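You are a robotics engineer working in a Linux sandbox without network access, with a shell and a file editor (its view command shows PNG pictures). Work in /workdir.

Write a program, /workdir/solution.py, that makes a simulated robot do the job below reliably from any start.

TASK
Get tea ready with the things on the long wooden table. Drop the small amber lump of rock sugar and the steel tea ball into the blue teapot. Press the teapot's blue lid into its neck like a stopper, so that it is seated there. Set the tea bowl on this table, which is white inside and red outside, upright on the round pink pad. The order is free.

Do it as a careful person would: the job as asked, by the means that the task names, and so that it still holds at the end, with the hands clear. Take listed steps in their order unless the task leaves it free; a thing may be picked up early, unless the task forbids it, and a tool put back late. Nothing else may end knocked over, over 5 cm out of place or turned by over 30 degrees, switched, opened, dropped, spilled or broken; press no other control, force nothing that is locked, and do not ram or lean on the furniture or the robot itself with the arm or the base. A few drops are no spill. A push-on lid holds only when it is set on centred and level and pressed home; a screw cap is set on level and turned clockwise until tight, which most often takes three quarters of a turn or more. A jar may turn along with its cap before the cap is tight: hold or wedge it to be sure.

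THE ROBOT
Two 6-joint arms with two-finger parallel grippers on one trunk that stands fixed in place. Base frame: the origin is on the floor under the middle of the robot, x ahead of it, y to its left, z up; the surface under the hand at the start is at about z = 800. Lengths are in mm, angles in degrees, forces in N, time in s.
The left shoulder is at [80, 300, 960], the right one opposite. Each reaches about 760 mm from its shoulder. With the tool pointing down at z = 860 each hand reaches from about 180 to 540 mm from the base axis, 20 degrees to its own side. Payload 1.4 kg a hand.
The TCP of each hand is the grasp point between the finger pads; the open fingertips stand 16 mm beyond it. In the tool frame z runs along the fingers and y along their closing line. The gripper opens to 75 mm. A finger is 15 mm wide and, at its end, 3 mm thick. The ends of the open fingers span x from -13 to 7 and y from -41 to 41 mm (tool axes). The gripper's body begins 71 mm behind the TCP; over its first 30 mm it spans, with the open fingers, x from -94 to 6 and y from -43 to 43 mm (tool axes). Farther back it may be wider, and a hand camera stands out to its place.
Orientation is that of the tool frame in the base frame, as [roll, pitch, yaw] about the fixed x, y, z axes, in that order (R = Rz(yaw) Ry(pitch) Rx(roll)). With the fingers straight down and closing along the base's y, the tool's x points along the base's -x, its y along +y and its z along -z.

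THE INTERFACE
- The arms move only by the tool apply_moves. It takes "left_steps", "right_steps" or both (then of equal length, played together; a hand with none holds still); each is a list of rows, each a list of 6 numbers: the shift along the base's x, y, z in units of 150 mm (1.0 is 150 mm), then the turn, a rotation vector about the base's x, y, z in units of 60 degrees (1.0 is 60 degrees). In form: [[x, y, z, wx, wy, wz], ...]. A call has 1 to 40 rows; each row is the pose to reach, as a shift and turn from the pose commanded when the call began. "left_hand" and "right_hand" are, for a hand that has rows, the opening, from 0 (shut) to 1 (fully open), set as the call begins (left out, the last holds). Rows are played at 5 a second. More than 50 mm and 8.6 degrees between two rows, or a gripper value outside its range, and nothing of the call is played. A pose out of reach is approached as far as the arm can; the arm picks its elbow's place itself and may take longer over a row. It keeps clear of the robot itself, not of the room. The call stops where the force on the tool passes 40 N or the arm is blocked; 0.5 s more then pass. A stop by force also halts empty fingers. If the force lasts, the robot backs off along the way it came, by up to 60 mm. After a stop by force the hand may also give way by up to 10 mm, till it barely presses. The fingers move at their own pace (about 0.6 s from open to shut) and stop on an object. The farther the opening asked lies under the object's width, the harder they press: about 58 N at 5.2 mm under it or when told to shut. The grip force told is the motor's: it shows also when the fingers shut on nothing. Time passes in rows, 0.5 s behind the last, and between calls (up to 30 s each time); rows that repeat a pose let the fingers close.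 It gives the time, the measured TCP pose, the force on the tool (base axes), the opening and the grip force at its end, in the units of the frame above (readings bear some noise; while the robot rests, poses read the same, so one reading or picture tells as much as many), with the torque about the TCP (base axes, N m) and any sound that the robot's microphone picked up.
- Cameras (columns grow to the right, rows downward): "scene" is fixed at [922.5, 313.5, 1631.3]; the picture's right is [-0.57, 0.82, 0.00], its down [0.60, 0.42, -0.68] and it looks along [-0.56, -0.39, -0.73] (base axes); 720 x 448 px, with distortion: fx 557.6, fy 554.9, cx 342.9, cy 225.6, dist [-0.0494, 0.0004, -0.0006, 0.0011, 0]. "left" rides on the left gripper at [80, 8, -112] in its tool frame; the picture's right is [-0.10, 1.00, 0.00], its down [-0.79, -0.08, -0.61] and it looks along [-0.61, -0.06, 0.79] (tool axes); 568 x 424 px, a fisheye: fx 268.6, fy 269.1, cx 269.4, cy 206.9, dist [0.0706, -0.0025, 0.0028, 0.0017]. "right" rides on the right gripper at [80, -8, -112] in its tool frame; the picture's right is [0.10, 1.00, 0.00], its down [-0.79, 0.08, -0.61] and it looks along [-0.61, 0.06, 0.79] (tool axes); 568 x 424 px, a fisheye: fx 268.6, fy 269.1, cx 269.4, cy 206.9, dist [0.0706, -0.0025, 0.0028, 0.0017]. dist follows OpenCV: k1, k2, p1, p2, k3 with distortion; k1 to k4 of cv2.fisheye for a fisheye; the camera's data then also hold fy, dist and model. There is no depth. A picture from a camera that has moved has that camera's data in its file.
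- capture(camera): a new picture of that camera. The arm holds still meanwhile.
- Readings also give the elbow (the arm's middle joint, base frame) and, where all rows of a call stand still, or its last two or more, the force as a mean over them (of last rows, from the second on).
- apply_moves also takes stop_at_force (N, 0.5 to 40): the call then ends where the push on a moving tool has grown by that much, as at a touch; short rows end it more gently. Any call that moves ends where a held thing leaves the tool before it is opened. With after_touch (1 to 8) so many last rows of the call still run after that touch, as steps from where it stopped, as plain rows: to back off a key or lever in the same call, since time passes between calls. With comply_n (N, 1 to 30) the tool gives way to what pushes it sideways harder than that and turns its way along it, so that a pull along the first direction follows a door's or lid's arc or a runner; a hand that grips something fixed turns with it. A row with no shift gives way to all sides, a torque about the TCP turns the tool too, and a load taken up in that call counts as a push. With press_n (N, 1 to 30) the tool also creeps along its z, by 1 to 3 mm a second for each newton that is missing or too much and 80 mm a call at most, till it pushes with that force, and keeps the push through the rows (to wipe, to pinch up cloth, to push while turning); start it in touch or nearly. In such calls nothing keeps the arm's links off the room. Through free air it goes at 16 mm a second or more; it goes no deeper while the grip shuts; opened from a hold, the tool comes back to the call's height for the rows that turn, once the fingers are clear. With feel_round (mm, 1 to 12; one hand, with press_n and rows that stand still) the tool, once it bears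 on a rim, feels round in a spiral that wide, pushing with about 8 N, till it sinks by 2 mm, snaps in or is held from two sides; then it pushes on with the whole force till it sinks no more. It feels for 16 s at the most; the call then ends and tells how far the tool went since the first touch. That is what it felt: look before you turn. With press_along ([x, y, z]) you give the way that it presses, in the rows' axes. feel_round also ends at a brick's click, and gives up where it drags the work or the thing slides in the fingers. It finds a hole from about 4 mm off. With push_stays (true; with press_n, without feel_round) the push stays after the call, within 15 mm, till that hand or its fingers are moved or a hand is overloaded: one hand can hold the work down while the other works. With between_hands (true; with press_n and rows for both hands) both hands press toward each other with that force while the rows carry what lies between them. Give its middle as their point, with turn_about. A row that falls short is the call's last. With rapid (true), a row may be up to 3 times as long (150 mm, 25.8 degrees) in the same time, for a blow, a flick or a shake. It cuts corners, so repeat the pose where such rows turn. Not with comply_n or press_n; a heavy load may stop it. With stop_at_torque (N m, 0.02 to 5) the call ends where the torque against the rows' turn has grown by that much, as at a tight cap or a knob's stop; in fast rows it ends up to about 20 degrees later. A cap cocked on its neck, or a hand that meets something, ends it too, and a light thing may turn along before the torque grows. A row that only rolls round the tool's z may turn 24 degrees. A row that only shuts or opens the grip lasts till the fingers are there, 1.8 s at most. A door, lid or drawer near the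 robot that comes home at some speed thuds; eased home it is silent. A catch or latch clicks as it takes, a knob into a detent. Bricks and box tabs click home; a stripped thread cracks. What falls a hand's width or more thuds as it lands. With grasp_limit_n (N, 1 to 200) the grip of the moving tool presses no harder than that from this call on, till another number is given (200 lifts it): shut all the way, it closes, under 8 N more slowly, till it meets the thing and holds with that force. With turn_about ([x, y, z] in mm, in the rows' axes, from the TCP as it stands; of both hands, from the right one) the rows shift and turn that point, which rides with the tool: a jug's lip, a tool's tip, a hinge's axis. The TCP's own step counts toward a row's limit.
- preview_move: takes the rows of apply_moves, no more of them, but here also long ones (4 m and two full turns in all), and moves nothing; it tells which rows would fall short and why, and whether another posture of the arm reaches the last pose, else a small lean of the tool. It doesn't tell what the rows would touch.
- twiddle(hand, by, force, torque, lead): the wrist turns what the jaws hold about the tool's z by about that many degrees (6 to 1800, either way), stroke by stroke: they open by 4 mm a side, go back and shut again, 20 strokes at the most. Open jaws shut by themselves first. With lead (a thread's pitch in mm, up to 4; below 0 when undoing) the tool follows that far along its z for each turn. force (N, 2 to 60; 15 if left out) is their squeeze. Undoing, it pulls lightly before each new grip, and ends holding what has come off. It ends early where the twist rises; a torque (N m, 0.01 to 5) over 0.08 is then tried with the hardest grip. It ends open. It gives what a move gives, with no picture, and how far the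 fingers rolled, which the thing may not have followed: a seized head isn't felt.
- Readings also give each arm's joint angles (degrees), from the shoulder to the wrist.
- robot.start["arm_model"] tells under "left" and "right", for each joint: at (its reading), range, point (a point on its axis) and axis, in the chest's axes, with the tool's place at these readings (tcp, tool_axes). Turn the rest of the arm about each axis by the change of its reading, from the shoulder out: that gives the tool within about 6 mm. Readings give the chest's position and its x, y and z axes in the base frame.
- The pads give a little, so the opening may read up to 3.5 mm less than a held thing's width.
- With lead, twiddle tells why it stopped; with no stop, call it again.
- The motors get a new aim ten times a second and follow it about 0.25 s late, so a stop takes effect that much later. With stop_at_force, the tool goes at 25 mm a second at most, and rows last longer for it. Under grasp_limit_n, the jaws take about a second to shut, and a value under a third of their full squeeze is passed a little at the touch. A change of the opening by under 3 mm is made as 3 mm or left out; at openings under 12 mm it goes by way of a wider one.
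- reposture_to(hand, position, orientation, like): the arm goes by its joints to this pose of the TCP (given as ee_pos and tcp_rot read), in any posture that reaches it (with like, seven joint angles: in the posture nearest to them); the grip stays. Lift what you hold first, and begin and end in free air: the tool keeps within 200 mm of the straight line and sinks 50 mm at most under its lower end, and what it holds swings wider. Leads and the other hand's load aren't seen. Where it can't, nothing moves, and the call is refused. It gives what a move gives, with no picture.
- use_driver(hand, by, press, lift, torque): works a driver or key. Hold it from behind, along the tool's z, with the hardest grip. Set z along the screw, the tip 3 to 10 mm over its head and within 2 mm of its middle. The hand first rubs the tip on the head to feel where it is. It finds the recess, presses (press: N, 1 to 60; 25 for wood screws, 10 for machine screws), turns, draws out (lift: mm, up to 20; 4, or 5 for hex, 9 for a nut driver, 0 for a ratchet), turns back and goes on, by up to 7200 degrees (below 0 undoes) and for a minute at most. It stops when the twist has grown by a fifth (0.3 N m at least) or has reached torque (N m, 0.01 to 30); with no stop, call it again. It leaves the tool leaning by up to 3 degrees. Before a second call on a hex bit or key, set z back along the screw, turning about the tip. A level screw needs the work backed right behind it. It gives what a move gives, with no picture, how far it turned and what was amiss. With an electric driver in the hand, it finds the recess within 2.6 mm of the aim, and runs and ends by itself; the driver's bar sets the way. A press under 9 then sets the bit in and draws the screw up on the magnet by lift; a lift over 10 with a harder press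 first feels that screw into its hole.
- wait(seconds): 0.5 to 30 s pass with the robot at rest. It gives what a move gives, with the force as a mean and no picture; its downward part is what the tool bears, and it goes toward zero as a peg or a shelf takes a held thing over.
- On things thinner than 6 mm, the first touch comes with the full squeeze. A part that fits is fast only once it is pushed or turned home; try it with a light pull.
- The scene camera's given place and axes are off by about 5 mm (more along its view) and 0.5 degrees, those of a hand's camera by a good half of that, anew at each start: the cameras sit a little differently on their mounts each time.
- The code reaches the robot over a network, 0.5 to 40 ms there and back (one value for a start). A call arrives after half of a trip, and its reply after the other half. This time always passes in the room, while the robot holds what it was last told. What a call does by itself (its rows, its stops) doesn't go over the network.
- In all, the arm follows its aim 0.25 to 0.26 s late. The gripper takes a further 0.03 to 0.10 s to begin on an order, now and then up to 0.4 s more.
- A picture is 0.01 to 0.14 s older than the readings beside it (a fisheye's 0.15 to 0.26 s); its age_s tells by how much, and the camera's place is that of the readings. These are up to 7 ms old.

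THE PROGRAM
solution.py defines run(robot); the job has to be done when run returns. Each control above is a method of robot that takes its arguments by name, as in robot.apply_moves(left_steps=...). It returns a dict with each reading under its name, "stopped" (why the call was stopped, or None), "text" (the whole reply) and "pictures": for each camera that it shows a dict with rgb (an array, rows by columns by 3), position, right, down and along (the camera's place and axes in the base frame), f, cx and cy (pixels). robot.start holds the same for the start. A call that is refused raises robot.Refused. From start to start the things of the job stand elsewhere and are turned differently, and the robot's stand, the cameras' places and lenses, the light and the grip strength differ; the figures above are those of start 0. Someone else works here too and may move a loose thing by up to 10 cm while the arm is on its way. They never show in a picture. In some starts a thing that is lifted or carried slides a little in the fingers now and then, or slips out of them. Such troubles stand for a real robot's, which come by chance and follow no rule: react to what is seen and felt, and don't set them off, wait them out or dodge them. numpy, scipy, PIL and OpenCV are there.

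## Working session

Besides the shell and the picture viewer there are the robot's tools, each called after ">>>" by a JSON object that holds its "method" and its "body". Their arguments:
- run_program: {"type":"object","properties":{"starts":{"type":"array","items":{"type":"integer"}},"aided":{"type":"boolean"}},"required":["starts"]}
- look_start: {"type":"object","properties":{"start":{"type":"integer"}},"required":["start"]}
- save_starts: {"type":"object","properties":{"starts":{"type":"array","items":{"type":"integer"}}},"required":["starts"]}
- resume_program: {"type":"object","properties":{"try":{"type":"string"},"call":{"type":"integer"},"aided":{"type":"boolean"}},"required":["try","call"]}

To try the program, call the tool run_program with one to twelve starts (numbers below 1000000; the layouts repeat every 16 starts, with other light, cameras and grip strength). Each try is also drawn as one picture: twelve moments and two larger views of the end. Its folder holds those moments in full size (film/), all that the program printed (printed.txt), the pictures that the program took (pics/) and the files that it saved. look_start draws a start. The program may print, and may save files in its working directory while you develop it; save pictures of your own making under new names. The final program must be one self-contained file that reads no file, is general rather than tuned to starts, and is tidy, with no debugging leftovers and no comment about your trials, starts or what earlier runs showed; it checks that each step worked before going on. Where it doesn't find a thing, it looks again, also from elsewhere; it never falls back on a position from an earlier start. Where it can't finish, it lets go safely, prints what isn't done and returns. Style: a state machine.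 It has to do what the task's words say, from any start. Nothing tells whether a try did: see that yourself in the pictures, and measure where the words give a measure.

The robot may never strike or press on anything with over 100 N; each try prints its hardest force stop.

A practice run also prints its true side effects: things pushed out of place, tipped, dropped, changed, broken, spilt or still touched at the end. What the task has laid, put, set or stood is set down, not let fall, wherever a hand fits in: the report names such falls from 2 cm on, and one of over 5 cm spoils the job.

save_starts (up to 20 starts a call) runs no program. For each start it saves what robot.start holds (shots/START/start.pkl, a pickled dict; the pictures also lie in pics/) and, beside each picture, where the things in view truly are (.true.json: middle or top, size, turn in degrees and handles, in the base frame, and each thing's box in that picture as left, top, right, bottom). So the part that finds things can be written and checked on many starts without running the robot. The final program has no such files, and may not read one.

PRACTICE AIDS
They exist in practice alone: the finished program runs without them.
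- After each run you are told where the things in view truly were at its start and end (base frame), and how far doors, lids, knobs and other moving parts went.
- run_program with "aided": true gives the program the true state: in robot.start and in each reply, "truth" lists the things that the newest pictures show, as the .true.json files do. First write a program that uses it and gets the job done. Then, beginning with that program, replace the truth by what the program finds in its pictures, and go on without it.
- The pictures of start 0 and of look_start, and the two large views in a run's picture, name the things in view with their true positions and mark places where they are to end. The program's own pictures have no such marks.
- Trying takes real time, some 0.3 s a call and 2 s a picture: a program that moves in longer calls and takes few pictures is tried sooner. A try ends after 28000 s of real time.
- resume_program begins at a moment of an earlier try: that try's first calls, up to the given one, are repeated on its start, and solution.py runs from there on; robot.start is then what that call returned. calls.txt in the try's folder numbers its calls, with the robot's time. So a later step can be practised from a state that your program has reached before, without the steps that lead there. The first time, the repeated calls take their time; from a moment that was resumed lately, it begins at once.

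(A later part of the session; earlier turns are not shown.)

```bash
cd /workdir; cat src/d_things.py
```

```text
# ---------------------------------------------------------------------------------------------
# The things and their outlines
# ---------------------------------------------------------------------------------------------

@dataclass(frozen=True)
class Outline:
    """The edge of an ellipsoid on a thing's axis, with a colour inside it.  A flat one is a circle.

    A circle painted on a cone shows only where the cone, whose normal rises by slope, faces the eye.
    """
    colour: str
    radii: tuple
    height: float
    slope: float = 90.0

    def points(self, pose, eye, count, grow=0.0):
        centre = pose.place([0, 0, self.height])[..., None, :]
        local = (eye - centre) @ pose.R / self.radii
        toward, far = unit(local), np.maximum(length(local), 1.01)[..., None]
        second = unit(np.cross(toward, [1, 0, 0]))
        ring = circle(count)[:, :1] * np.cross(second, toward) + circle(count)[:, 1:2] * second
        size = np.sqrt(1 - far ** -2) * (1 + grow / self.radii[0])
        return centre + ((toward / far + size * ring) * self.radii) @ pose.R.T

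    def shown(self, pose, eye, points):
        slope = np.radians(self.slope)
        normals = (circle(points.shape[-2]) * np.cos(slope) + UP * np.sin(slope)) @ pose.R.T
        return (self.slope == 90) | (np.sum(normals * unit(eye - points), -1) > 0.2)


@dataclass(frozen=True)
class Silhouette(Outline):
    """The edge of a convex, turned body whose rings are given as (radius, height)."""
    rings: tuple = ()

    def points(self, pose, eye, count, grow=0.0):
        centre = pose.place([0, 0, self.height])[..., None, :]
        local = (eye - centre) @ pose.R
        toward, second = unit(local), unit(np.cross(local, [1, 0, 0]))
        ways = circle(count)[:, :1] * np.cross(second, toward) + circle(count)[:, 1:2] * second
        extremes = np.array([unit(ways * [1, 1, 0]) * r + UP * (z - self.height) for r, z in self.rings])
        extent = np.max(np.sum(extremes * ways, -1) / (1 - np.sum(extremes * toward, -1) / length(local)), 0)
        radii = np.min(extent[..., None, :] / np.maximum(circle(count) @ circle(count).T, 0.01), -1)
        return centre + (ways * (radii[..., None] + grow)) @ pose.R.T


@dataclass(eq=False)
class Thing:
    """A thing of the job, with the width at which it is gripped and the squeeze that it bears.

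    Its profile lists (radius, height).  Its pose is that of its foot, where it was seen last;
    found tells whether the last look for it succeeded, and tried lists the tool's poses for taking it so far.
    """
    name: str
    outlines: tuple
    profile: tuple
    least_score: float
    width: float = 0.0
    squeeze: float = 0.0
    pose: Pose = None
    found: bool = False
    tried: list = field(default_factory=list)

    @property
    def radius(self):
        return max(radius for radius, _ in self.profile)

    @property
    def opening(self):
        """The gap between the fingers for taking it."""
        return min(self.width + 28, FULL_GAP)

    @property
    def is_toppled(self):
        return self.pose.R[2, 2] < 0

    def forget(self):
        self.pose, self.found = None, False

    def hull(self, pose=None):
        return (pose or self.pose).place(np.vstack([circle(16) * r + UP * z for r, z in self.profile]))

    def tubes(self):
        """Upright tubes that enclose it: x, y, inner and outer radius, top."""
        x, y, z = self.pose.p
        return [(x, y, -1, radius, z + height) for radius, height in self.profile[1:]]

    @property
    def margin(self):
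        """How far inside and outside its outline colours are compared."""
        return min(0.15 * self.outlines[0].radii[0] + 4.5, 15)

    def visibility(self, view, places):
        """From 0 to 1: whether the view is near and steep enough to tell the thing at these places."""
        steepness = (view.pose.p[2] - TABLE) / np.maximum(apart(places, view.pose.p) - self.radius - 170, 1)
        return ramp(self.margin / view.pixel_size(places), 1.2, 3.5) * ramp(steepness, 0.48, 0.68)

    def probes(self, poses, eye):
        """Rings of points that show its colour, and last one that does not."""
        return [self.outlines[0].points(poses, eye, 12, grow) for grow in (-self.margin, self.margin)]

    def search(self, views, grounded, centre, reach):
        """Places within reach of centre where its colour shows: (place, score, each view's score).

        views lists (view, clear pixels); later ones count more, as the thing may have been moved.
        """
        step = 0.7 * self.margin
        grid = box(*(np.arange(-int(r / step), int(r / step) + 1) * step for r in reach), [0])
        places = grounded(centre + grid)
        found, seen = np.zeros((2, len(views), len(grid)))
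        for i, (view, clear) in enumerate(views):
            image = view.likeness(self.outlines[0].colour)
            weight = 1.4 ** (i + 1 - len(views)) * self.visibility(view, places)
            for part in np.array_split(np.flatnonzero(weight), len(grid) // 2000 + 1):
                uv = view.project(np.array(self.probes(upright(places[part]), view.pose.p)))
                free = sample(clear, uv).min(0) > 0.99
                fall = np.clip(sample(image, uv[:-1]).max(0) - sample(image, uv[-1]), -0.3, 1)
                found[i, part], seen[i, part] = weight[part] * np.mean([free * fall, free], -1)
        score = found.sum(0) / (seen.sum(0) + 0.2)
        peaks, least = [], max(self.least_score, 0.6 * score.max())
        while len(peaks) < 4 and score.max() >= least:
            best = score.argmax()
            peaks.append((places[best], score[best], found[:, best] / (seen[:, best] + 0.05)))
            score[length(grid - grid[best]) < 2.5 * self.margin] = -1
        return peaks

    def fit(self, views, pose, spread, slack, more=()):
        """The pose near this one that fits the views, the share of the outlines seen there, and their length."""
        def predict(x):
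            parts = []
            for (view, clear), outline in itertools.product(views, self.outlines + more):
                points = outline.points(pose.moved(x), view.pose.p, 60)
                uv = view.project(points)
                parts.append((view.contrast(outline.colour), clear, uv, outward(uv),
                              outline.shown(pose.moved(x), view.pose.p, points)))
            return parts

        pixel = min(view.pixel_size(pose.p) for view, _ in views)
        reaches = np.round(np.geomspace(max(slack / pixel, 3), max(1.5 / pixel, 2), 5))
        x, share, count = fit_edges(predict, np.maximum(spread, 1e-3), reaches, max(1.2 / pixel, 1.5))
        return pose.moved(x), share, count / 60

    def is_near(self, place):
        return self.pose is not None and apart(place, self.pose.p) < 12

    def refine(self, views, place, spread):
        """Like fit, for the thing standing upright near this place."""
        return self.fit(views, upright(place), [spread, spread, 1, 0, 0, 0], spread + 4)


class Pad(Thing):
    RADIUS, TOP = 160.0, 15.0


class Lump(Thing):
    """A longish thing; the x axis of its pose runs along it."""

    def refine(self, views, place, spread):
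        fits = [self.fit(views, Pose(place, about(2, yaw)), [6, 6, 1, 0, 0, 30], 6) for yaw in (0, 45, 90, 135)]
        return max(fits, key=lambda fit: fit[1])


class Lid(Thing):
    """The lid.  Once it has fallen, it may also lean on something or lie toppled on its knob and its rim."""

    BLOB = Outline("blue", (40, 40, 40), 26)
    DETAILS = (Outline("white", (31, 31, 0.1), 0, slope=-89), Outline("blue", (10, 10, 10), 44))
    TOPPLED = Pose(np.array([-8.0, 0.0, 40.0]), about(1, 133))
    PROPPED = Pose(np.array([9.0, 0.0, 24.0]), about(1, 45))
    has_fallen = False

    def tubes(self):
        x, y, z = self.pose.place([0, 0, 20])
        return [(x, y, -1, 44, z + 36)] if self.is_toppled else super().tubes()

    def probes(self, poses, eye):
        may_be_toppled = self.has_fallen if self.pose is None else self.is_toppled
        if may_be_toppled:
            return [self.BLOB.points(poses, eye, 12, grow) for grow in (-32, -22, -12, -3, 12)]
        return super().probes(poses, eye)

    def refine(self, views, place, spread):
        if self.pose is None and self.has_fallen:
            return self.fit_stance(views, place)
        if self.pose is None or angle_between(self.pose.R[:, 2], UP) < 7:
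            return super().refine(views, place, spread)
        return self.fit(views, Pose(np.r_[place[:2], self.pose.p[2]], self.pose.R), [spread, spread, 1, 0, 0, 0],
                        spread + 4, self.DETAILS * int(self.is_toppled))

    def fit_stance(self, views, place):
        """Like refine, for any way in which it can lie.  One view alone does not tell which it is."""
        def fitted(*arguments):
            pose, share, extent = self.fit(views, *arguments)
            return pose, share * (angle_between(pose.R[:, 2], UP) < 157), extent

        fits = [fitted(Pose(place, about(2, azimuth)) @ self.TOPPLED, [8, 8, 3, 6, 6, 15], 14, self.DETAILS)
                for azimuth in range(0, 360, 30)]
        toppled, standing = max(fits, key=lambda fit: fit[1] ** 2 * fit[2]), super().refine(views, place, 10)
        fits = [fitted(guess[0], [3, 3, 3, 5, 5, 5], 8) for guess in (toppled, standing)]
        pose, share, extent = max(fits, key=lambda fit: fit[1])
        return pose, share * (share > 0.55 and extent > 1.4), extent


class Teapot(Thing):
    """The teapot; the x axis of its pose runs through spout and handle."""

    MOUTH, RIM, SEAT = 34.0, 116.0, 104.0

    @property
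    def seat(self):
        """Where the foot of the seated lid is."""
        return self.pose.p + self.SEAT * UP

    def wings(self):
        """Convex bodies round spout and handle."""
        return [self.pose.place(box((60 * way, 118 * way), (-12, 12), (25, self.RIM))) for way in (-1, 1)]

    def tubes(self):
        wings = self.pose.place(box((-108, -92, -76, 76, 92, 108), [0], [self.RIM]))
        return ([(x, y, self.MOUTH, radius + 4, top) for x, y, _, radius, top in super().tubes()]
                + [(x, y, -1, 17, top) for x, y, top in wings])

    def refine(self, views, place, spread):
        pose, *quality = super().refine(views, place, spread)
        if self.is_near(pose.p):
            return Pose(pose.p, self.pose.R), *quality
        turns = Pose(pose.p, about(2, np.arange(0, 180, 4)))
        probes = turns.place(box((-110, -100, -90, -80, 80, 90, 100, 110), [0], (50, 65, 80, 95)))
        blue = 0
        for view, clear in views:
            beside = view.without([self.hull(pose)], clear) * view.likeness("blue")
            blue = blue + sample(beside, view.project(probes)).sum(-1)
        return Pose(pose.p, turns.R[np.argmax(blue)]), *quality

    def is_covered(self, view):
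        """Whether its mouth looks blue in the view, as under the lid."""
        uv = view.project(self.pose.place(np.vstack([circle(12) * r + self.RIM * UP for r in (10, 17, 24)])))
        clear = sample(view.clear, uv) > 0.99
        return clear.sum() > 6 and sample(view.likeness("blue"), uv[clear]).mean() > 0.45


def tea_things():
    """The things, the large ones first."""
    belly = ((43, 1), (52, 12), (60, 25), (64.5, 40), (66, 55), (64.5, 70), (58, 85), (48, 100), (38.5, 116))
    ball = ((10.5, 0.5), (17.5, 13), (21.5, 20.5), (17.5, 29.5), (12, 35), (5, 38))
    return (Pad("pad", (Outline("pink", (160, 160, 3), 13),), ((167, 0), (167, 15)), 0.35),
            Teapot("teapot", (Silhouette("blue", (65, 65, 62), 56, rings=belly),
                              Outline("blue", (47.8, 47.8, 0.1), 100, slope=30),
                              Outline("unblue", (34.6, 34.6, 0.1), 115.7, slope=89)),
                   ((48, 0), (67, 35), (67, 78), (54, 100), (40, 117)), 0.28, 4, 40),
            Thing("tea bowl", (Outline("white", (57, 57, 0.5), 52),), ((28, 0), (47, 25), (58, 53)), 0.45, 4, 35),
            Lid("lid", (Outline("blue", (41, 41, 3.5), 12.5),),
                ((34, 0), (42, 9), (42, 17), (20, 25), (11, 54)), 0.45, 20, 60),
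            Lump("sugar", (Outline("amber", (13.5, 9.2, 7.8), 8),), ((14, 0), (14, 16)), 0.3, 19, 7),
            Thing("tea ball", (Silhouette("steel", (21, 21, 19), 20, rings=ball),),
                  ((12, 0), (23, 20), (20, 36), (10, 64)), 0.32, 42, 20))
```

```bash
cd /workdir; cat src/e_arm.py src/f_world.py
```

```text
# ---------------------------------------------------------------------------------------------
# Moving an arm
# ---------------------------------------------------------------------------------------------

class Arm:
    """One arm, steered by its true pose and with the play of its joints taken up."""

    PLAY = np.array([0.24, 0.64, 0.3, 0.18, 0.22, 0.27])
    STIFFNESS = np.radians([80.0, 80.0, 80.0, 10.0, 10.0, 10.0])
    ROW_UNITS = np.array([150.0] * 3 + [60.0] * 3)

    def __init__(self, robot, side):
        self.robot, self.side = robot, side
        self.mirror = np.array([1.0, 1.0 if side == "left" else -1.0, 1.0])
        self.chain = Chain(robot.start, side)
        self.load, self.held = None, None
        self.read(robot.start)
        self.aim = self.q
        camera = View(robot.start["pictures"][side]).given
        self.linkage = Linkage(self.chain, self.chain.forward(self.q).inverse() @ camera)

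    def read(self, reply):
        self.reply = reply
        R = Rotation.from_euler("xyz", reply[f"{self.side}_tcp_rot"], degrees=True).as_matrix()
        self.q = self.chain.inverse(Pose(np.array(reply[f"{self.side}_ee_pos"]), R))
        self.gap = reply[f"{self.side}_finger_gap"]

    @property
    def pose(self):
        return self.linkage.true_pose(self.q)

    @property
    def load_pose(self):
        return self.pose @ self.held

    @property
    def holds(self):
        return self.load is not None and self.gap > max(self.load.width - 7, 1)

    def bodies(self):
        """Convex bodies round the arm's links and its hand."""
        joints = self.chain.skeleton(self.q)[1][:5]
        joints[0, 2] -= 50
        block = box(*[(-45, 45)] * 3)
        links = [filled(np.vstack([a + block, b + block])) for a, b in zip(joints, joints[1:])]
        return links + [self.pose.place(part) for part in hand_parts(self.gap)]

    def play(self, aims, gap=None, **options):
        """One call, with a row for each of these commanded joint angles."""
        origin = self.chain.forward(self.aim)
        options[f"{self.side}_steps"] = [(origin.step_to(self.chain.forward(aim)) / self.ROW_UNITS).tolist()
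                                         for aim in aims]
        if gap is not None:
            options[f"{self.side}_hand"] = float(np.clip(gap / FULL_GAP, 0, 1))
        self.read(self.robot.apply_moves(**options))
        if self.reply["stopped"] or "out of reach" in self.reply["text"]:
            self.aim = self.q
            raise Setback(f"the {self.side} arm has stopped: {self.reply['stopped'] or 'out of reach'}")
        self.aim = aims[-1]

    def lead(self, path, gap=None):
        """Move through these joint angles, aiming ahead by the joints' play.

        What the arm lags beyond that play is sag, and the next call makes up for it.
        """
        aims, lag = [], self.aim - self.q
        for last, q in zip([self.q, *path], path):
            lag = lag + (self.PLAY * np.sign(q - last) - lag) * (1 - np.exp(-np.abs(q - last) / 0.45))
            aims.append(q + lag)
        self.play(aims, gap)
        sag = self.aim - self.q - np.clip(self.aim - self.q, -self.PLAY, self.PLAY)
        self.aim = self.aim - sag + 0.4 * np.clip(sag, -0.6, 0.6)

    def follow(self, path, stride, gap=None):
        """Move through these joint angles, easing in and out, by at most stride in a row."""
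        poses = [self.chain.forward(q) for q in path]
        steps = np.array([a.step_to(b) for a, b in zip(poses, poses[1:])])
        way = np.r_[0, np.cumsum(np.maximum(length(steps[:, :3]), 6 * length(steps[:, 3:])) + 1e-6)]
        t = np.r_[np.linspace(0, 1, int(1.5 * way[-1] / stride) + 2)[1:], 1]
        rows = np.stack([np.interp(way[-1] * t * t * (3 - 2 * t), way, joint) for joint in np.transpose(path)], -1)
        for part in np.array_split(rows, len(rows) // 40 + 1):
            self.lead(part, gap)

    def line(self, begin, end, spacing=15):
        """Joint angles along the straight line from one pose to another, without the first."""
        step = begin.step_to(end)
        shares = np.linspace(0, 1, int(length(step) / spacing) + 2)[1:]
        return [self.linkage.joints(begin.moved(step * share)) for share in shares]

    def glide(self, goal, stride=14.0, gap=None):
        self.follow([self.q] + self.line(self.pose, goal), stride, gap)

    def settle(self, goal, within=1.5):
        """Glide to a pose, and correct until the arm is there."""
        for _ in range(5):
            miss = self.pose.step_to(goal)
            if length(miss[:3]) < within and length(miss[3:]) < within:
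                break
            self.glide(goal)

    def grip(self, gap, **options):
        self.play([self.aim] * (4 if gap else 9), gap, **options)

    def exert(self, force):
        """Push on what the tool touches with this force for a moment.  Returns the force felt.

        A hard push may be stopped as blocked; the aim then stays where the joints had given way to.
        """
        tool, points, axes = self.chain.skeleton(self.q)
        torques = np.sum(axes * np.cross(tool.p - points, force), -1) / 1000
        rest, peak = self.aim, self.chain.confined(self.q + torques / self.STIFFNESS)
        felt = -0.8 * force
        try:
            self.play([*np.linspace(rest, peak, 8)[1:], peak])
            felt = np.array(self.reply[f"{self.side}_ft_force"])
            self.play([*np.linspace(peak, rest, 8)[1:], rest])
        except Setback as stop:
            self.aim = self.q + 0.1 * (peak - self.q) * ("blocked" in str(stop))
            self.play([*np.linspace(self.aim, rest, 4)[1:], rest])
        return felt


# ---------------------------------------------------------------------------------------------
# What is known of the table
# ---------------------------------------------------------------------------------------------

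class World:
    """The arms, the cameras and the things."""

    MIDDLE, EXTENT = np.array([570.0, 0.0, TABLE]), (345.0, 580.0)

    def __init__(self, robot):
        self.robot = robot
        self.arms = [Arm(robot, side) for side in SIDES]
        self.things = tea_things()
        self.pad, self.pot, self.bowl, self.lid, self.sugar, self.ball = self.things
        self.first_shots = [(View(robot.start["pictures"][arm.side]), arm, arm.q) for arm in self.arms]
        self.atlas = None

    def capture(self, camera):
        return View(self.robot.capture(camera=camera)["pictures"][camera])

    def register(self, view, arm, q, gap):
        """Mask the gripper and its load in a hand camera's view, and find the view's true pose."""
        view.pose = arm.linkage.mount
        view.past_hand = view.without(hand_parts(gap)[:4])
        view.clear = view.without([arm.load.hull(arm.held)] if arm.load else [], view.past_hand, border=6)
        self.atlas.add(view, arm.linkage, q)
        return view

    def look(self, arm):
        return self.register(self.capture(arm.side), arm, arm.q, arm.gap)

    def overview(self):
        view = self.capture("scene")
        view.pose = self.atlas.scene.pose if self.atlas else view.given
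        view.clear = view.without([body for arm in self.arms for body in arm.bodies()])
        return view

    def calibrate(self, scene, shots):
        """Set up the atlas from an overview and from (view, arm, joint angles) with open fingers."""
        for arm in self.arms:
            views = [view for view, owner, _ in shots + self.first_shots if owner is arm]
            arm.linkage.mount = fit_mount(views, arm.linkage.mount, FULL_GAP)
        self.atlas = Atlas(scene, [arm.linkage for arm in self.arms])
        views = [self.register(view, arm, q, FULL_GAP) for view, arm, q in shots + self.first_shots]
        return views[:len(shots)]

    def standing(self, but=()):
        return [thing for thing in self.things if thing.pose is not None and thing not in but]

    @property
    def lid_is_on(self):
        return self.lid.pose is not None and self.lid.pose.p[2] > TABLE + 0.75 * Teapot.SEAT

    @property
    def bowl_is_on_pad(self):
        return apart(self.bowl.pose.p, self.pad.pose.p) < Pad.RADIUS - 45

    def masked(self, views, thing):
        """Each view with the pixels that neither the robot nor other things take up."""
        under = self.pot if thing is self.lid and self.lid_is_on else None
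        hulls = [other.hull() for other in self.standing((self.pad, thing, under))]
        if thing is self.lid and self.pot.pose is not None:
            hulls += self.pot.wings()
        return [(view, view.without(hulls)) for view in views]

    def grounded(self, places, thing):
        """The places, moved to the height at which the thing would stand there."""
        places = np.array(places, float)
        places[..., 2] = TABLE
        if self.pad.pose is not None and thing is not self.pad:
            places[..., 2] += Pad.TOP * (apart(places, self.pad.pose.p) < Pad.RADIUS)
        if thing is self.lid and self.lid_is_on:
            places[..., 2] += Teapot.SEAT * (apart(places, self.pot.pose.p) < Teapot.MOUTH)
        return places

    def locate(self, thing, views, reach=None, around=None):
        """Find a thing: within reach of its last place or of another thing, or anywhere.  True if it was found."""
        views, options = self.masked(views, thing), []
        good = [view for view in views if thing.pose is not None and thing.visibility(view[0], thing.pose.p) > 0.2]
        if good:
            pose, share, extent = thing.refine(good, self.grounded(thing.pose.p, thing), 3)
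            if share > 0.28 and extent > 0.2:
                options.append((1.5 * share ** 2 * extent, pose))
        area = ((around or thing).pose.p, (reach, reach)) if reach else (self.MIDDLE, self.EXTENT)
        for place, score, each in thing.search(views, lambda places: self.grounded(places, thing), *area):
            showing = [view for view, own in zip(views, each) if own > 0.6 * score]
            pose, share, extent = thing.refine(showing, place, 6)
            if share > 0.33 and extent > 0.3 * len(thing.outlines):
                options.append((share ** 2 * extent, pose))
        if options:
            thing.pose = max(options, key=lambda option: option[0])[1]
            if thing is self.pot and self.lid_is_on:
                self.lid.pose = upright(self.pot.seat)
        thing.found = bool(options)
        return thing.found

    def find(self, things, views):
        """Look for those of the things that are missing.  True if none is missing any more."""
        for thing in things:
            if not thing.found and thing is self.lid and self.pot.found and self.pot.is_covered(views[-1]):
                thing.pose, thing.found = upright(self.pot.seat), True
            elif not thing.found:
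                self.locate(thing, views)
        return all(thing.found for thing in things)

    def is_gone(self, thing, view):
        """Whether the view shows the thing's place well, and the thing does not stand there."""
        if thing.visibility(view, thing.pose.p) < 0.4:
            return False
        pose, share, extent = thing.refine(self.masked([view], thing), self.grounded(thing.pose.p, thing), 3)
        return extent > 0.4 * len(thing.outlines) and (share < 0.33 or not thing.is_near(pose.p))

    def refresh(self, view, but=()):
        """Follow things that have been moved.  True if there were any."""
        moved = False
        for thing in self.standing((*but, self.lid) if self.lid_is_on else but):
            before = thing.pose
            if self.is_gone(thing, view) and self.locate(thing, [view], 130):
                moved |= not thing.is_near(before.p)
        return moved

    def measure_load(self, arm, view):
        """Find how the lid or the bowl lies in the hand, where it may have slid or swung."""
        if arm.load not in (self.lid, self.bowl):
            return
        options = []
        for swing in (0, 14, -14, 28, -28):
            guess = arm.pose @ Pose(np.zeros(3), about(1, swing)) @ arm.held
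            pose, share, extent = arm.load.fit([(view, view.past_hand)], guess, [3, 3, 3, 5, 5, 0], 8)
            stray = length(arm.load_pose.step_to(pose)[:3])
            if share > (0.65 if stray > 7 else 0.35) and extent > 0.25:
                options.append((share - 0.015 * stray, pose))
        if options:
            arm.held = arm.pose.inverse() @ max(options, key=lambda option: option[0])[1]

    def clearance(self, poses, gap, but=(), held=None):
        """How far a hand, and its load, stay from table, robot and things at each of these poses."""
        parts = hand_parts(gap)
        points = poses.place(np.vstack(parts + ([held] if held is not None else [])))
        room = np.hypot(np.maximum(points[..., 0] - 150, 0), np.maximum(points[..., 2] - 910, 0)).min(-1)
        room = np.minimum(room, points[:, 2 * len(parts[0]):, 2].min(-1) - TABLE)
        xs, ys, zs = np.ascontiguousarray(np.moveaxis(points, -1, 0), np.float32)
        for x, y, inner, outer, top in np.float32([tube for thing in self.standing(but) for tube in thing.tubes()]):
            radial = np.sqrt((xs - x) ** 2 + (ys - y) ** 2)
            aside = np.maximum(np.maximum(radial - outer, inner - radial), 0)
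            room = np.minimum(room, np.sqrt((aside ** 2 + np.maximum(zs - top, 0) ** 2).min(-1)))
        return room
```

```bash
cd /workdir; cat src/g_plan.py
```

```text
# ---------------------------------------------------------------------------------------------
# Choosing poses and routes.  A plan is (cost, pose); one that cannot be done costs infinitely much.
# ---------------------------------------------------------------------------------------------

LEANS = (-16.0, -8.0, 0.0, 8.0, 16.0, 22.0, 28.0, 33.0, 38.0, 42.0, 45.0, 48.0)
RELAY_COST = 40.0
TEAPOT_SLIDE = 40.0


def cheapest(plans):
    cost, choice = min(plans, key=lambda plan: plan[0], default=(np.inf, None))
    return cost, choice if cost < np.inf else None


def holding(point, at, R):
    """The tool's pose, turned by R, that has this point at the place 'at' of the tool frame."""
    return Pose(np.array(point, float) - R @ np.array(at, float), R)


def rim_pinch(roll, slant=0):
    """The tool in the lid's frame, with one finger on its plug and one on its dome."""
    return holding((-30, 0, 12), (-2.5, 0, 0), facing(0, 90 + slant, roll))


def grasps(world, thing):
    """Plans for the tool in a thing's frame: bowl and teapot are taken by the wall, the lid by its knob."""
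    if thing.is_toppled:
        return [((slant / 12) ** 2, rim_pinch(roll, slant)) for roll in (-90, 90) for slant in (0, 12, 24, 36)]
    if thing in (world.bowl, world.pot):
        rim, wall = ((-56, 0, 52), 22) if thing is world.bowl else ((-37, 0, Teapot.RIM), -22)
        return [((lean / 35) ** 2, holding(rim, (-4, 0, -7), facing(0, wall, roll) @ about(1, -lean)))
                for roll in (-90, 90) for lean in (0, 15, 28, 40)]
    height, at = {world.lid: (44, (-2.5, 0, 3)), world.ball: (21, (-2, 0, 2)), world.sugar: (8, (2, 0, 11))}[thing]
    return [((lean / 24) ** 2, holding((0, 0, height), at, facing(0, lean))) for lean in LEANS]


def best_turn(world, arm, foot, grasp, gap, but, held=None, prefer=None, onward=30 * UP):
    """Turn a grasp about the z axis of the pose foot for the best reach and clearance.

    The arm must also, or nearly, reach the pose drawn back for a look, and the pose shifted onward.
    """
    poses = Pose(foot.p, foot.R @ about(2, np.arange(-180.0, 180.0, 5.0))) @ grasp
    q = np.array([arm.linkage.rough_joints(each) for each in (poses, poses.backed(70), poses.shifted(onward))])
    slack = arm.chain.slack(q)
    fit = np.flatnonzero((slack[0] > 2.5) & (slack.min(0) > -4))
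    if not len(fit):
        return np.inf, None
    poses, slack, q = poses[fit], np.maximum(slack.min(0)[fit], 1.5), q[0, fit]
    room = np.minimum(world.clearance(poses, gap, but, held),
                      world.clearance(poses.backed(40), gap, but) + 5)
    cost = ((6 / slack) ** 2 + (8 / np.maximum(room, 0.1)) ** 2 + (q[:, 4] / 40) ** 2 + (q[:, 5] / 110) ** 2
            + (prefer(poses) if prefer else 0))
    return cheapest((cost[i], poses[i]) for i in np.flatnonzero(room > 3.5))


def plan_drop(world, arm, thing, held):
    """The pose from which a held thing drops into the teapot by the shortest way."""
    centre, plans = held.place([0, 0, thing.outlines[0].height]), []
    for lean, height in itertools.product(range(0, 51, 10), (-6, 6, 18)):
        grasp = holding((0, 0, Teapot.RIM + height), centre, facing(0, lean))
        cost, pose = best_turn(world, arm, world.pot.pose, grasp, thing.width + 2, (thing,), thing.hull(held))
        plans.append((cost + (lean / 40) ** 2 + ((height + 6) / 14) ** 2, pose))
    return cheapest(plans)


def plan_standing(world, arm, thing, held, places, costs):
    """The pose at which a held thing stands upright at one of these places, apart from the other things."""
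    for x, y, _, radius, _ in (tube for other in world.standing((thing, world.pad)) for tube in other.tubes()):
        costs = np.where(apart(places, np.array([x, y, 0])) > radius + thing.radius + 20, costs, np.inf)
    plans = []
    for i in np.argsort(costs):
        if costs[i] < cheapest(plans)[0]:
            cost, pose = best_turn(world, arm, upright(places[i]), held.inverse(), thing.opening, (thing,))
            plans.append((cost + costs[i], pose))
    return cheapest(plans)


def plan_delivery(world, arm, thing, held):
    """The pose at which a held thing is where it is to go; the bowl as near the pad's middle as can be."""
    if thing is world.lid:
        return best_turn(world, arm, upright(world.pot.seat), held.inverse(), thing.opening, (thing,))
    if thing is not world.bowl:
        return plan_drop(world, arm, thing, held)
    middle, short = world.pad.pose.p + Pad.TOP * UP, np.arange(0, 101, 10)
    inward = unit((arm.chain.root - middle) * [1, 1, 0])
    return plan_standing(world, arm, thing, held, middle + np.outer(short, inward), (short / 20) ** 2)


def plan_parking(world, arm, thing, held):
    """The pose at which a held thing stands on the bare table, if possible between the arms."""
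    span = [other.pose.p[1] for other in world.standing()] + [arm.pose.p[1]]
    places = box(np.arange(300, 541, 30), np.arange(min(span), max(span) + 1, 30), [TABLE])
    if world.pad.pose is not None:
        places = places[apart(places, world.pad.pose.p) > world.pad.radius + thing.radius]
    return plan_standing(world, arm, thing, held, places, (apart(places, np.array([380, 0, 0])) / 60) ** 2)


def askew(poses, thing):
    """By how much the fingers' closing line is off the line across a thing."""
    off = angle_between(poses.R[..., 1] * [1, 1, 0], thing.pose.R[:, 1])
    return np.minimum(off, 180 - off)


def plan_pick(world, thing):
    """The arm and the pose for taking a thing, so that it can be brought to its place or to the other arm.

    From the third try on, the poses that were tried before are shunned.
    """
    def prefer(poses):
        cost = sum(2 * (angle_between(poses.R[..., 0], pose.R[:, 0]) < 20) for pose in thing.tried[1:])
        if thing.is_toppled:
            return cost + (angle_between(poses.R[..., 2], -UP) / 30) ** 4
        if thing is world.sugar:
            return cost + np.minimum((askew(poses, thing) / 10) ** 2, 3 + ((90 - askew(poses, thing)) / 8) ** 2)
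        return cost

    plans = []
    for arm, (extra, grasp) in itertools.product(world.arms, grasps(world, thing)):
        cost, pose = best_turn(world, arm, thing.pose, grasp, thing.opening, (thing,), prefer=prefer)
        if cost + extra < cheapest(plans)[0]:
            onward = 0 if thing.is_toppled else plan_delivery(world, arm, thing, grasp.inverse())[0]
            plans.append((cost + extra + min(onward, RELAY_COST), (arm, pose)))
    return cheapest(plans)


def plan_slide(world):
    """The arm, the pose and the shift for sliding the teapot to where it has most room."""
    pot, plans = world.pot, []
    tubes, shifts = np.array(pot.tubes()), TEAPOT_SLIDE * circle(24)
    gaps = [apart(tubes[:, :3] + shifts[:, None], other.pose.p) - tubes[:, 3] - other.radius
            for other in world.standing((pot,))]
    shift = shifts[np.argmax(np.min(gaps, (0, 2)))]
    for arm, (extra, grasp) in itertools.product(world.arms, grasps(world, pot)):
        cost, pose = best_turn(world, arm, pot.pose, grasp, pot.opening, (pot,), onward=shift,
                               prefer=lambda poses: (askew(poses, pot) / 30) ** 6)
        plans.append((cost + extra, (arm, pose, shift)))
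    return cheapest(plans)


def high_ways(arm, goal):
    """Corners, as joint angles, of ways up, across and down to a pose; the lowest first."""
    def height(steps):
        return max(arm.pose.p[2] + rises[steps[0]], goal.p[2] + rises[steps[1]]), sum(steps)

    rises = (0, 30, 60, 90, 120, 160, 200)
    up, down = ([arm.linkage.joints(pose.shifted(rise * UP)) for rise in rises] for pose in (arm.pose, goal))
    return [[arm.q] + up[1:first + 1] + down[last::-1]
            for first, last in sorted(itertools.product(range(len(rises)), repeat=2), key=height)]


def low_ways(arm, goal):
    """Corners of level ways to a pose, the shortest first: along the table's front edge, ahead, and back in."""
    begin, end, ways = arm.load_pose, goal @ arm.held, []
    for aside, ahead, back in itertools.product(range(-330, 331, 30), (0.5, 0.75, 0.95), (0, 10)):
        out = begin.p + [0, aside, 0]
        past = Pose(out + [ahead, 0, 1] * (end.p - begin.p), end.R)
        ways += [[begin, begin.shifted([-back, 0, 0]), Pose(out, about(2, yaw) @ begin.R), past, end]
                 for yaw in (0, aside / 20)]
    for way in sorted(ways, key=lambda way: length(np.diff([pose.p for pose in way], axis=0)).sum()):
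        poses = [pose @ arm.held.inverse() for pose in way]
        if min(arm.chain.slack(arm.linkage.joints(pose)) for pose in poses[2:4]) > 2:
            yield [arm.q] + [q for a, b in zip(poses, poses[1:]) for q in arm.line(a, b, 40)]


def plan_way(world, arm, ways, margin):
    """The joint angles along the first way that keeps this margin, or else along the one that lacks least of it."""
    load, plans = arm.load.hull(arm.held) if arm.load else None, []
    for corners in ways:
        path = np.vstack([np.linspace(a, b, int(np.abs(b - a).max() / 2) + 1, endpoint=False)
                          for a, b in zip(corners, corners[1:])] + corners[-1:])
        poses = [arm.linkage.true_pose(q) for q in path]
        poses = Pose(np.array([pose.p for pose in poses]), np.array([pose.R for pose in poses]))
        room = world.clearance(poses, max(arm.gap, 1), (arm.load,), load)
        needed = np.minimum(margin, np.minimum(room[0] + 0.2 * length(poses.p - poses.p[0]),
                                               room[-1] + 0.2 * length(poses.p - poses.p[-1])) - 2)
        if room.min() >= min(room[0] - 1, room[-1] - 1, 4):
            plans.append((max((needed - room).max(), 0), path))
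            if plans[-1][0] == 0:
                break
    return cheapest(plans)


def route(world, arm, goal):
    """Joint angles that lead to a pose.  The bowl goes round things if it can, so that it has not far to fall."""
    lack, path = plan_way(world, arm, low_ways(arm, goal) if arm.load is world.bowl else (), 18)
    if lack > 6:
        path = plan_way(world, arm, high_ways(arm, goal), 25)[1]
    if path is None:
        raise Setback(f"no free way for the {arm.side} hand")
    return path
```

```bash
cd /workdir; cat src/h_machine.py; cat dev/tail.py; cat dev/inject.py
```

```text
# ---------------------------------------------------------------------------------------------
# The state machine
# ---------------------------------------------------------------------------------------------

class TeaMaker:
    """Each state is a method that does one step, checks it, and returns the next state.

    survey -> choose -> [search ->] fetch
    fetch -> make_room | carry
    carry -> drop -> confirm_drop | seat -> press | set_down | park | turn_over, and each on to choose
    A setback in any state leads to recover, and from there on to choose | carry | give_up.
    """

    # Stations of the left hand (point, azimuth, lean); the right hand's are their mirror images.
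    REST = ((300, 480, 1010), 35, 10)
    LOOKOUTS = (((350, 180, 1010), -20, 4), ((480, 200, 1020), -15, 18))
    MORE_LOOKOUTS = (((440, 440, 1000), 15, 11), ((550, 330, 1010), 0, 27), ((520, 100, 1010), -20, 28),
                     ((380, 60, 995), -35, 10), ((285, 260, 995), -10, -4))
    MOST_SETBACKS = 10
    MOST_DELIVERIES = 4
    PRESS = 38.0

    def __init__(self, robot):
        self.robot = robot
        self.world = world = World(robot)
        self.jobs = {world.ball: "in the teapot", world.sugar: "in the teapot",
                     world.lid: "seated in the teapot's neck", world.bowl: "upright on the pad"}
        self.done, self.maybe_inside = set(), set()
        self.setbacks = Counter()
        self.deliveries = 0
        self.room_made = self.was_toppled = False
        self.thing = self.arm = self.goal = None

    def run(self):
        state = self.survey
        while state and self.setbacks[self.thing] < 2 * self.MOST_SETBACKS:
            try:
                state = state()
            except (Setback, self.robot.Refused) as setback:
                print(f"Setback: {setback}")
                self.setbacks[self.thing] += 1
                state = self.recover
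        for thing, place in self.jobs.items():
            if thing not in self.done:
                print(f"Not done: the {thing.name} is not known to be {place}.")

    # Helpers

    @property
    def target(self):
        return self.world.pad if self.thing is self.world.bowl else self.world.pot

    def next_thing(self):
        """The thing to deal with next: the lid waits for the teapot's filling, a stubborn thing for the others."""
        world = self.world
        todo = [thing for thing in self.jobs
                if thing not in self.done and self.setbacks[thing] < self.MOST_SETBACKS]
        if world.lid in todo and (world.ball in todo or world.sugar in todo):
            todo.remove(world.lid)
        return min(todo, key=lambda thing: self.setbacks[thing] // 3, default=None)

    def travel(self, arm, goal, gap=None):
        arm.follow(route(self.world, arm, goal), 28 if arm.load else 40, gap)

    def travel_to(self, arm, station):
        point, azimuth, lean = station
        self.travel(arm, Pose(arm.mirror * point, facing(azimuth * arm.mirror[1], lean)), FULL_GAP)

    def withdraw(self):
        """Bring the working arm, if there is one, out of the other's way and of the scene camera's view."""
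        if self.arm:
            self.travel_to(self.arm, self.REST)
            self.arm = None

    def find_again(self, thing, leeway=15):
        """Look for a thing near its last place.  Returns the hand's view and how far that place was off."""
        world, before = self.world, thing.pose
        view = world.look(self.arm)
        if not (world.locate(thing, [view], 130) and apart(thing.pose.p, before.p) < leeway):
            thing.pose = before
            if not world.locate(thing, [view, world.overview()], 130):
                if thing is self.thing:
                    thing.forget()
                raise Setback(f"the {thing.name} is not where it was")
            if apart(thing.pose.p, before.p) > leeway:
                raise Setback(f"the {thing.name} has moved")
        return view, thing.pose.p - before.p

    def approach(self, thing, goal):
        """Bring the open fingers round a thing, looking at it again and again on the way.

        In the last look the fingers hide part of it, so that one only checks that it is still there.
        """
        world, arm, planned = self.world, self.arm, thing.pose
        self.travel(arm, goal.backed(80), thing.opening)
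        view, shift = self.find_again(thing)
        if world.refresh(view, (thing,)):
            raise Setback("something has moved")
        if 20 < angle_between(thing.pose.R[:, 0], planned.R[:, 0]) < 160:
            raise Setback(f"the {thing.name} lies at another angle")
        arm.settle(goal.shifted(shift).backed(40), 4)
        self.find_again(thing)
        seen, goal = thing.pose, goal.shifted(thing.pose.p - planned.p)
        arm.settle(goal)
        self.find_again(thing)
        thing.pose = seen
        arm.settle(goal)

    def check_grip(self):
        if not self.arm.holds:
            raise Setback(f"the {self.thing.name} is not in the hand")

    def check_load(self, view, place, aside, above, tilt):
        """Measure the load in the view; it must stand on this place to within these limits."""
        self.check_grip()
        self.world.measure_load(self.arm, view)
        pose = self.arm.load_pose
        if apart(pose.p, place) > aside or pose.p[2] - place[2] > above or angle_between(pose.R[:, 2], UP) > tilt:
            raise Setback(f"the {self.thing.name} does not sit right")

    def level_at(self, place):
        """The tool's pose at which the load, turned as it is, stands upright at this place."""
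        return Pose(place, self.arm.load_pose.levelled().R) @ self.arm.held.inverse()

    def lower_onto(self, place):
        """Lower the load gently, and again if the joints' friction has left it hanging."""
        for _ in range(3):
            self.arm.glide(self.level_at(place).shifted(-2 * UP), 5)
            if self.arm.load_pose.p[2] < place[2] + 5:
                break

    def let_go(self, gap):
        self.arm.load = None
        self.arm.grip(gap)

    def leave_standing(self):
        """Let go of the load where it stands, and draw back."""
        arm, thing = self.arm, self.thing
        thing.pose, thing.found = Pose(arm.load_pose.p, arm.load_pose.levelled().R), True
        self.let_go(thing.opening)
        arm.glide(arm.pose.backed(70))

    def stand(self, place):
        """Lower the load onto a place until it rests there, and leave it."""
        arm = self.arm
        arm.settle(self.level_at(place).shifted(12 * UP), 2.5)
        self.lower_onto(place)
        self.check_load(self.world.look(arm), place, 20, 6, 15)
        self.leave_standing()
        self.find_again(self.thing)

    # States

    def survey(self):
        """Look over the table with both hands and the scene camera, and find everything."""
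        world, shots = self.world, []
        for arm in world.arms:
            arm.glide(Pose(np.r_[arm.pose.p[:2], max(arm.pose.p[2], TABLE + 155)], arm.pose.R), 25, FULL_GAP)
            for station in self.LOOKOUTS:
                self.travel_to(arm, station)
                shots.append((world.capture(arm.side), arm, arm.q))
            self.travel_to(arm, self.REST)
        scene = world.overview()
        views = world.calibrate(scene, shots)
        for thing in world.things:
            world.locate(thing, views + [scene])
        return self.choose

    def choose(self):
        """Draw back, see whether anything has moved, and go on with what is left."""
        world = self.world
        self.withdraw()
        scene = world.overview()
        world.refresh(scene)
        if world.bowl in self.done and not world.bowl_is_on_pad:
            self.done.remove(world.bowl)
        self.thing = self.next_thing()
        if self.thing is None:
            return None
        return self.fetch if world.find((self.target, self.thing), [scene]) else self.search

    def search(self):
        """Look from more places for the next thing and for where it is to go.

        What was lost over the teapot's mouth and is nowhere on the table has fallen in.
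        """
        world = self.world
        scene = world.overview()
        for self.arm in world.arms:
            views = []
            for station in self.LOOKOUTS + self.MORE_LOOKOUTS:
                self.travel_to(self.arm, station)
                views = views[-1:] + [world.look(self.arm)]
                if world.find((self.target, self.thing), [scene] + views):
                    self.withdraw()
                    return self.fetch
            self.withdraw()
        if self.thing in self.maybe_inside:
            self.done.add(self.thing)
            return self.choose
        self.setbacks[self.thing] += self.MOST_SETBACKS // 3
        raise Setback(f"the {(self.thing if self.target.found else self.target).name} is nowhere to be seen")

    def fetch(self):
        """Take the thing and lift it, unless the teapot has to make room for that first."""
        world, thing = self.world, self.thing
        choice = plan_pick(world, thing)[1]
        if choice is None and not self.room_made and apart(thing.pose.p, world.pot.pose.p) < 130 + thing.radius:
            return self.make_room
        if choice is None:
            raise Setback(f"no hand can take the {thing.name}")
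        self.arm, goal = choice
        thing.tried.append(goal)
        self.approach(thing, goal)
        arm, self.deliveries, self.was_toppled = self.arm, 0, thing.is_toppled
        self.maybe_inside.discard(thing)
        arm.load, arm.held = thing, arm.pose.inverse() @ thing.pose
        thing.forget()
        arm.grip(0, grasp_limit_n=thing.squeeze)
        self.check_grip()
        arm.glide(arm.pose.shifted(35 * UP))
        self.check_grip()
        return self.carry

    def make_room(self):
        """Slide the teapot by its rim, once and only a little, away from a thing that lies too close to it."""
        pot, choice = self.world.pot, plan_slide(self.world)[1]
        if choice is None:
            raise Setback("no hand can move the teapot")
        self.arm, goal, shift = choice
        self.approach(pot, goal)
        arm, self.room_made = self.arm, True
        arm.grip(0, grasp_limit_n=pot.squeeze)
        goal = arm.pose.shifted(shift + 2 * UP)
        for _ in range(2):
            arm.glide(goal, 5)
        arm.grip(pot.opening)
        pot.pose = pot.pose.shifted(shift)
        arm.glide(arm.pose.backed(70))
        self.find_again(pot, TEAPOT_SLIDE)
        return self.choose

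    def carry(self):
        """Plan the way on: to the load's place, or to the table if this hand does not get it there."""
        world, arm, thing = self.world, self.arm, self.thing
        if self.was_toppled:
            return self.turn_over
        world.measure_load(arm, world.look(arm))
        self.check_grip()
        self.deliveries += 1
        self.goal = plan_delivery(world, arm, thing, arm.held)[1]
        if self.goal is None or self.deliveries > self.MOST_DELIVERIES:
            return self.park
        return {world.lid: self.seat, world.bowl: self.set_down}.get(thing, self.drop)

    def drop(self):
        """Bring the load into the teapot's mouth and let it go."""
        world, arm, thing = self.world, self.arm, self.thing
        self.travel(arm, self.goal.shifted(55 * UP))
        goal = self.goal.shifted(self.find_again(world.pot)[1])
        arm.glide(goal.shifted(25 * UP))
        arm.settle(goal, 2.5)
        self.find_again(world.pot, 8)
        self.check_grip()
        self.maybe_inside.add(thing)
        self.let_go(max(arm.gap + 10, 34))
        arm.glide(goal.shifted(25 * UP))
        arm.glide(goal.backed(70).shifted(15 * UP), gap=FULL_GAP)
        return self.confirm_drop

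    def confirm_drop(self):
        """What has left the hand over the teapot's mouth is inside, unless it shows on the table around."""
        world = self.world
        view = world.look(self.arm)
        self.withdraw()
        if world.locate(self.thing, [view, world.overview()], 220, world.pot):
            raise Setback(f"the {self.thing.name} lies beside the teapot")
        self.done.add(self.thing)
        return self.choose

    def seat(self):
        """Set the lid into the teapot's neck, centred and level.

        At a touch the soft wrist gives way toward where the fingers point, so the aim is a little short.
        """
        world, arm = self.world, self.arm
        short = -5 * self.goal.R[:, 2] * [1, 1, 0]
        self.travel(arm, self.goal.shifted(42 * UP))
        for above in (24, 15, 15):
            world.measure_load(arm, self.find_again(world.pot)[0])
            self.check_grip()
            arm.settle(self.level_at(world.pot.seat + short + above * UP), 1.2)
        self.lower_onto(world.pot.seat + short)
        self.check_load(self.find_again(world.pot)[0], world.pot.seat, 10, 7, 8)
        return self.press

    def press(self):
        """Press the lid home, and see that it stays there."""
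        world, arm = self.world, self.arm
        force = self.PRESS * (0.25 * arm.pose.R[:, 2] * [1, 1, 0] - UP)
        if max(arm.exert(force)[2] for _ in range(2)) < 0.6 * self.PRESS:
            raise Setback("the lid could not be pressed firmly")
        self.check_load(world.look(arm), world.pot.seat, 12, 8, 10)
        self.leave_standing()
        if not (world.pot.is_covered(world.look(arm)) or world.pot.is_covered(world.overview())):
            world.lid.forget()
            raise Setback("the lid is not on the teapot")
        self.done.add(world.lid)
        return self.choose

    def set_down(self):
        """Stand the bowl on the pad."""
        world, arm = self.world, self.arm
        self.travel(arm, self.goal.shifted(35 * UP))
        world.measure_load(arm, self.find_again(world.pad, 25)[0])
        self.stand((self.goal @ arm.held).p * [1, 1, 0] + (TABLE + Pad.TOP) * UP)
        if not world.bowl_is_on_pad:
            raise Setback("the tea bowl is not on the pad")
        self.done.add(world.bowl)
        return self.choose

    def park(self):
        """Stand the load on a free part of the table, from where either hand can take it anew."""
        world, arm = self.world, self.arm
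        goal = plan_parking(world, arm, self.thing, arm.held)[1]
        if goal is None:
            raise Setback(f"there is no free place for the {self.thing.name}")
        place = (goal @ arm.held).p
        self.travel(arm, goal.shifted(35 * UP))
        self.stand(place)
        self.setbacks[self.thing] += 1
        return self.choose

    def turn_over(self):
        """Prop the lid, which is pinched by its rim, on the edge of its plug, and let it sink onto its foot."""
        world, arm = self.world, self.arm
        arm.held = rim_pinch(-90 * np.sign(arm.held.R[1, 2])).inverse()
        goal = plan_parking(world, arm, world.lid, arm.held @ Lid.PROPPED.inverse())[1]
        if goal is None:
            raise Setback("there is no free place for the lid")
        self.travel(arm, goal.shifted(30 * UP))
        arm.settle(goal.shifted(12 * UP), 3)
        arm.glide(goal, 5)
        self.check_grip()
        self.let_go(arm.gap + 10)
        arm.glide(goal.shifted(-40 * unit(goal.R[:, 2] * [1, 1, 0])), 6)
        arm.glide(arm.pose.backed(50))
        self.setbacks[self.thing] += 1
        return self.choose

    def recover(self):
        """Get clear of whatever is near the hand, then go on with the load or start anew."""
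        world, arm = self.world, self.arm
        if arm is None:
            return self.choose if world.atlas else self.survey
        if arm.holds and self.setbacks[self.thing] > self.MOST_SETBACKS:
            return self.give_up
        if arm.holds:
            arm.glide(arm.pose.shifted(min(25, max(TABLE + 230 - arm.pose.p[2], 1)) * UP))
            return self.carry
        over_teapot = arm.load in (world.ball, world.sugar) and apart(arm.load_pose.p, world.pot.pose.p) < 90
        if over_teapot:
            self.maybe_inside.add(arm.load)
        world.lid.has_fallen |= self.thing is world.lid and not world.lid.found
        if arm.load or arm.gap < 10:
            self.let_go(arm.load.width + 10 if arm.load else world.pot.opening)
        arm.glide(arm.pose.backed(60).shifted(25 * UP * over_teapot))
        return self.choose

    def give_up(self):
        """Lower the load onto whatever is below it, and leave it there."""
        arm, shifts = self.arm, -np.outer(np.arange(0, 400, 2), UP)
        room = self.world.clearance(arm.pose.shifted(shifts), arm.gap, (arm.load,), arm.load.hull(arm.held))
        with suppress(Setback):
            arm.glide(arm.pose.shifted(shifts[np.argmax(room < 1)]), 5)
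        self.leave_standing()
        return self.choose


def run(robot):
    cv2.setNumThreads(1)
    TeaMaker(robot).run()

# ---- dev only ----
import pickle as _pk, traceback as _tb, time as _time
np.set_printoptions(suppress=True,linewidth=200,precision=1)
import builtins as _b
_T=[]
def print(*a):
    l=' '.join(str(x) for x in a); _T.append(l)
    if _LIVE[0]: _b.print(l)
    elif not l.startswith((' ','#')): _b.print(_n(),l.replace('; the commanded pose is now the measured one','')[:150])
_LIVE=[False]
def _strip(o):
    o=dict(o)
    if 'pictures' in o: o['pictures']={c:{k:v for k,v in p.items() if k!='rgb'} for c,p in o['pictures'].items()}
    return o
class Rec:
    def __init__(s,robot):
        st=dict(robot.start)
        if type(robot).__name__!='Replay' and (len(st.get('pictures',{}))<3 or 'arm_model' not in st):
            _b.print('resumed', 'arm_model' in st, list(st.get('pictures',{})))
            st['pictures']={c:robot.capture(camera=c)['pictures'][c] for c in ('scene','left','right')}
            if 'arm_model' not in st: st['arm_model']=_pk.load(open('/workdir/shots/34/start.pkl','rb'))['arm_model']
        s.r=robot; s.log=[('start',{},_strip(st))]; s.start=st; s.Refused=robot.Refused
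    def __getattr__(s,n):
        f=getattr(s.r,n)
        def g(**k):
            o=f(**k); s.log.append((n,k,_strip(o)))
            extra=[l[:260] for l in o.get('text','').split('\n') if l.strip() and not l.startswith(('left_','right_','time','chest','stops so far')) and 'joints allow' not in l and not l.startswith('stopped in row')]
            if n!='capture' and (o.get('stopped') or extra): print('  #%d'%(len(s.log)-1),'!!',o.get('stopped'),extra)
            return o
        return g
_R=[None]
def _n(): return '#%d'%(len(_R[0].log)-1)
def _wrap(cls,name,post=None,pre=None):
    if not hasattr(cls,name): return
    f=getattr(cls,name)
    def g(self,*a,**k):
        c=pre(self,*a,**k) if pre else None
        r=f(self,*a,**k)
        if post: post(self,r,c,*a,**k)
        return r
    g.__name__=name; setattr(cls,name,g)
for _s in ('survey','choose','fetch','carry','drop','confirm_drop','seat','set_down','recover','search','press','park','make_room','turn_over','give_up'):
    _wrap(TeaMaker,_s,pre=lambda self,*a,_s=_s,**k: print(_n(),'STATE',_s,self.thing and self.thing.name))
_last={'c':[],'all':[]}
_wrap(Thing,'search',post=lambda self,r,c,*a,**k: _last.update(peaks=r))
_wrap(Thing,'fit',post=lambda self,r,c,*a,**k: _last['all'].append(r[1]))
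for _c in (Lump,Thing): _wrap(_c,'refine',post=lambda self,r,c,*a,**k: _last['c'].append(r))
def _loc(self,r,c,t,views,*a,**k):
    sc=([None] if c is not None else [])+[p[1] for p in _last['peaks']]
    print('  ',_n(),'locate',t.name,len(views),r,t.pose.p if r else '','tilt %.0f'%angle_between(t.pose.R[:,2],UP) if r and t.pose.R[2,2]<.999 else '',(t.pose.p-c.p) if r and c is not None else '',
          ' '.join('(%s %.2f %.1f%s)'%('K' if p is None else '%.2f'%p,f[1],f[2],'' if r and length(f[0].p-t.pose.p)<5 else ' @%d,%d'%tuple(f[0].p[:2])) for p,f in zip(sc,_last['c']) if f[1]>.25 or not r or p is None))
_wrap(World,'locate',pre=lambda self,t,*a,**k: (_last.update(c=[]),t.pose)[1],post=_loc)
_wrap(World,'measure_load',pre=lambda self,arm,*a,**k: arm.held,post=lambda self,r,c,arm,*a,**k: print('  ',_n(),'load',r,c.step_to(arm.held),'at',(arm.pose@arm.held).p,'tilt %.1f'%angle_between((arm.pose@arm.held).R[:,2],UP),'fits',' '.join('%.2f'%f for f in _last['all'][-5:])) if arm.load in (self.lid,self.bowl) else None)
_wrap(Atlas,'solve',post=lambda self,r,c,*a: _last.update(agree=r[1]))
_wrap(Atlas,'add',pre=lambda self,v,l,q: l.true_pose(q)@l.mount,post=lambda self,r,c,v,l,q: print('  ',_n(),'look',_last['agree'],c.step_to(v.pose)) if _last['agree']<60 or length(c.step_to(v.pose)[:3])>3 else None)
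_wrap(Arm,'grip',post=lambda self,r,c,g,**k: print('  ',_n(),'grip',self.side,g,'->',self.gap,self.reply[self.side+'_finger_force'],self.pose.p,'lean %.0f'%angle_between(self.pose.R[:,2],-UP)))
_wrap(Arm,'settle',post=lambda self,r,c,g,*a,**k: print('  ',_n(),'settled',self.pose.step_to(g)) if length(self.pose.step_to(g)[:3])>2.5 else None)
_wrap(Arm,'exert',pre=lambda self,f:self.pose,post=lambda self,r,c,f: print('  ',_n(),'exert',f,'felt',r,'moved',c.step_to(self.pose)))
_wrap(Teapot,'is_covered',post=lambda self,r,c,v: print('  ',_n(),'covered',r))
def run(robot):
    cv2.setNumThreads(1)
    _LIVE[0]=type(robot).__name__=='Replay'; _R[0]=Rec(robot); _R.append(TeaMaker(_R[0]))
    try: _R[-1].run()
    finally:
        print('END calls',len(_R[0].log),'cpu %.0f'%_time.process_time(),'MB',__import__('resource').getrusage(0).ru_maxrss//1024)
        if type(robot).__name__!='Replay': _pk.dump(_R[0].log,open('log.pkl','wb')); open('trace.txt','w').write('\n'.join(_T)+'\n')

# ---- dev only: lose the load part way through the first carry of chosen things ----
_rng=np.random.default_rng(int(abs(__import__('os').getpid())))
_todo={'tea ball':1,'sugar':1,'lid':1,'tea bowl':1}
_follow=Arm.follow
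def _lossy(self,path,stride,gap=None):
    if self.load and stride==28 and _todo.get(self.load.name) and len(path)>6:
        _todo[self.load.name]-=1; n=int(len(path)*_rng.uniform(.15,.95))+1
        _follow(self,path[:max(n,2)],stride,gap); print(_n(),'INJECT',self.load.name,'at',self.load_pose.p)
        self.play([self.aim]*3,self.gap+9); self.play([self.aim]*6,0)
        raise Setback('injected loss')
    _follow(self,path,stride,gap)
Arm.follow=_lossy
```

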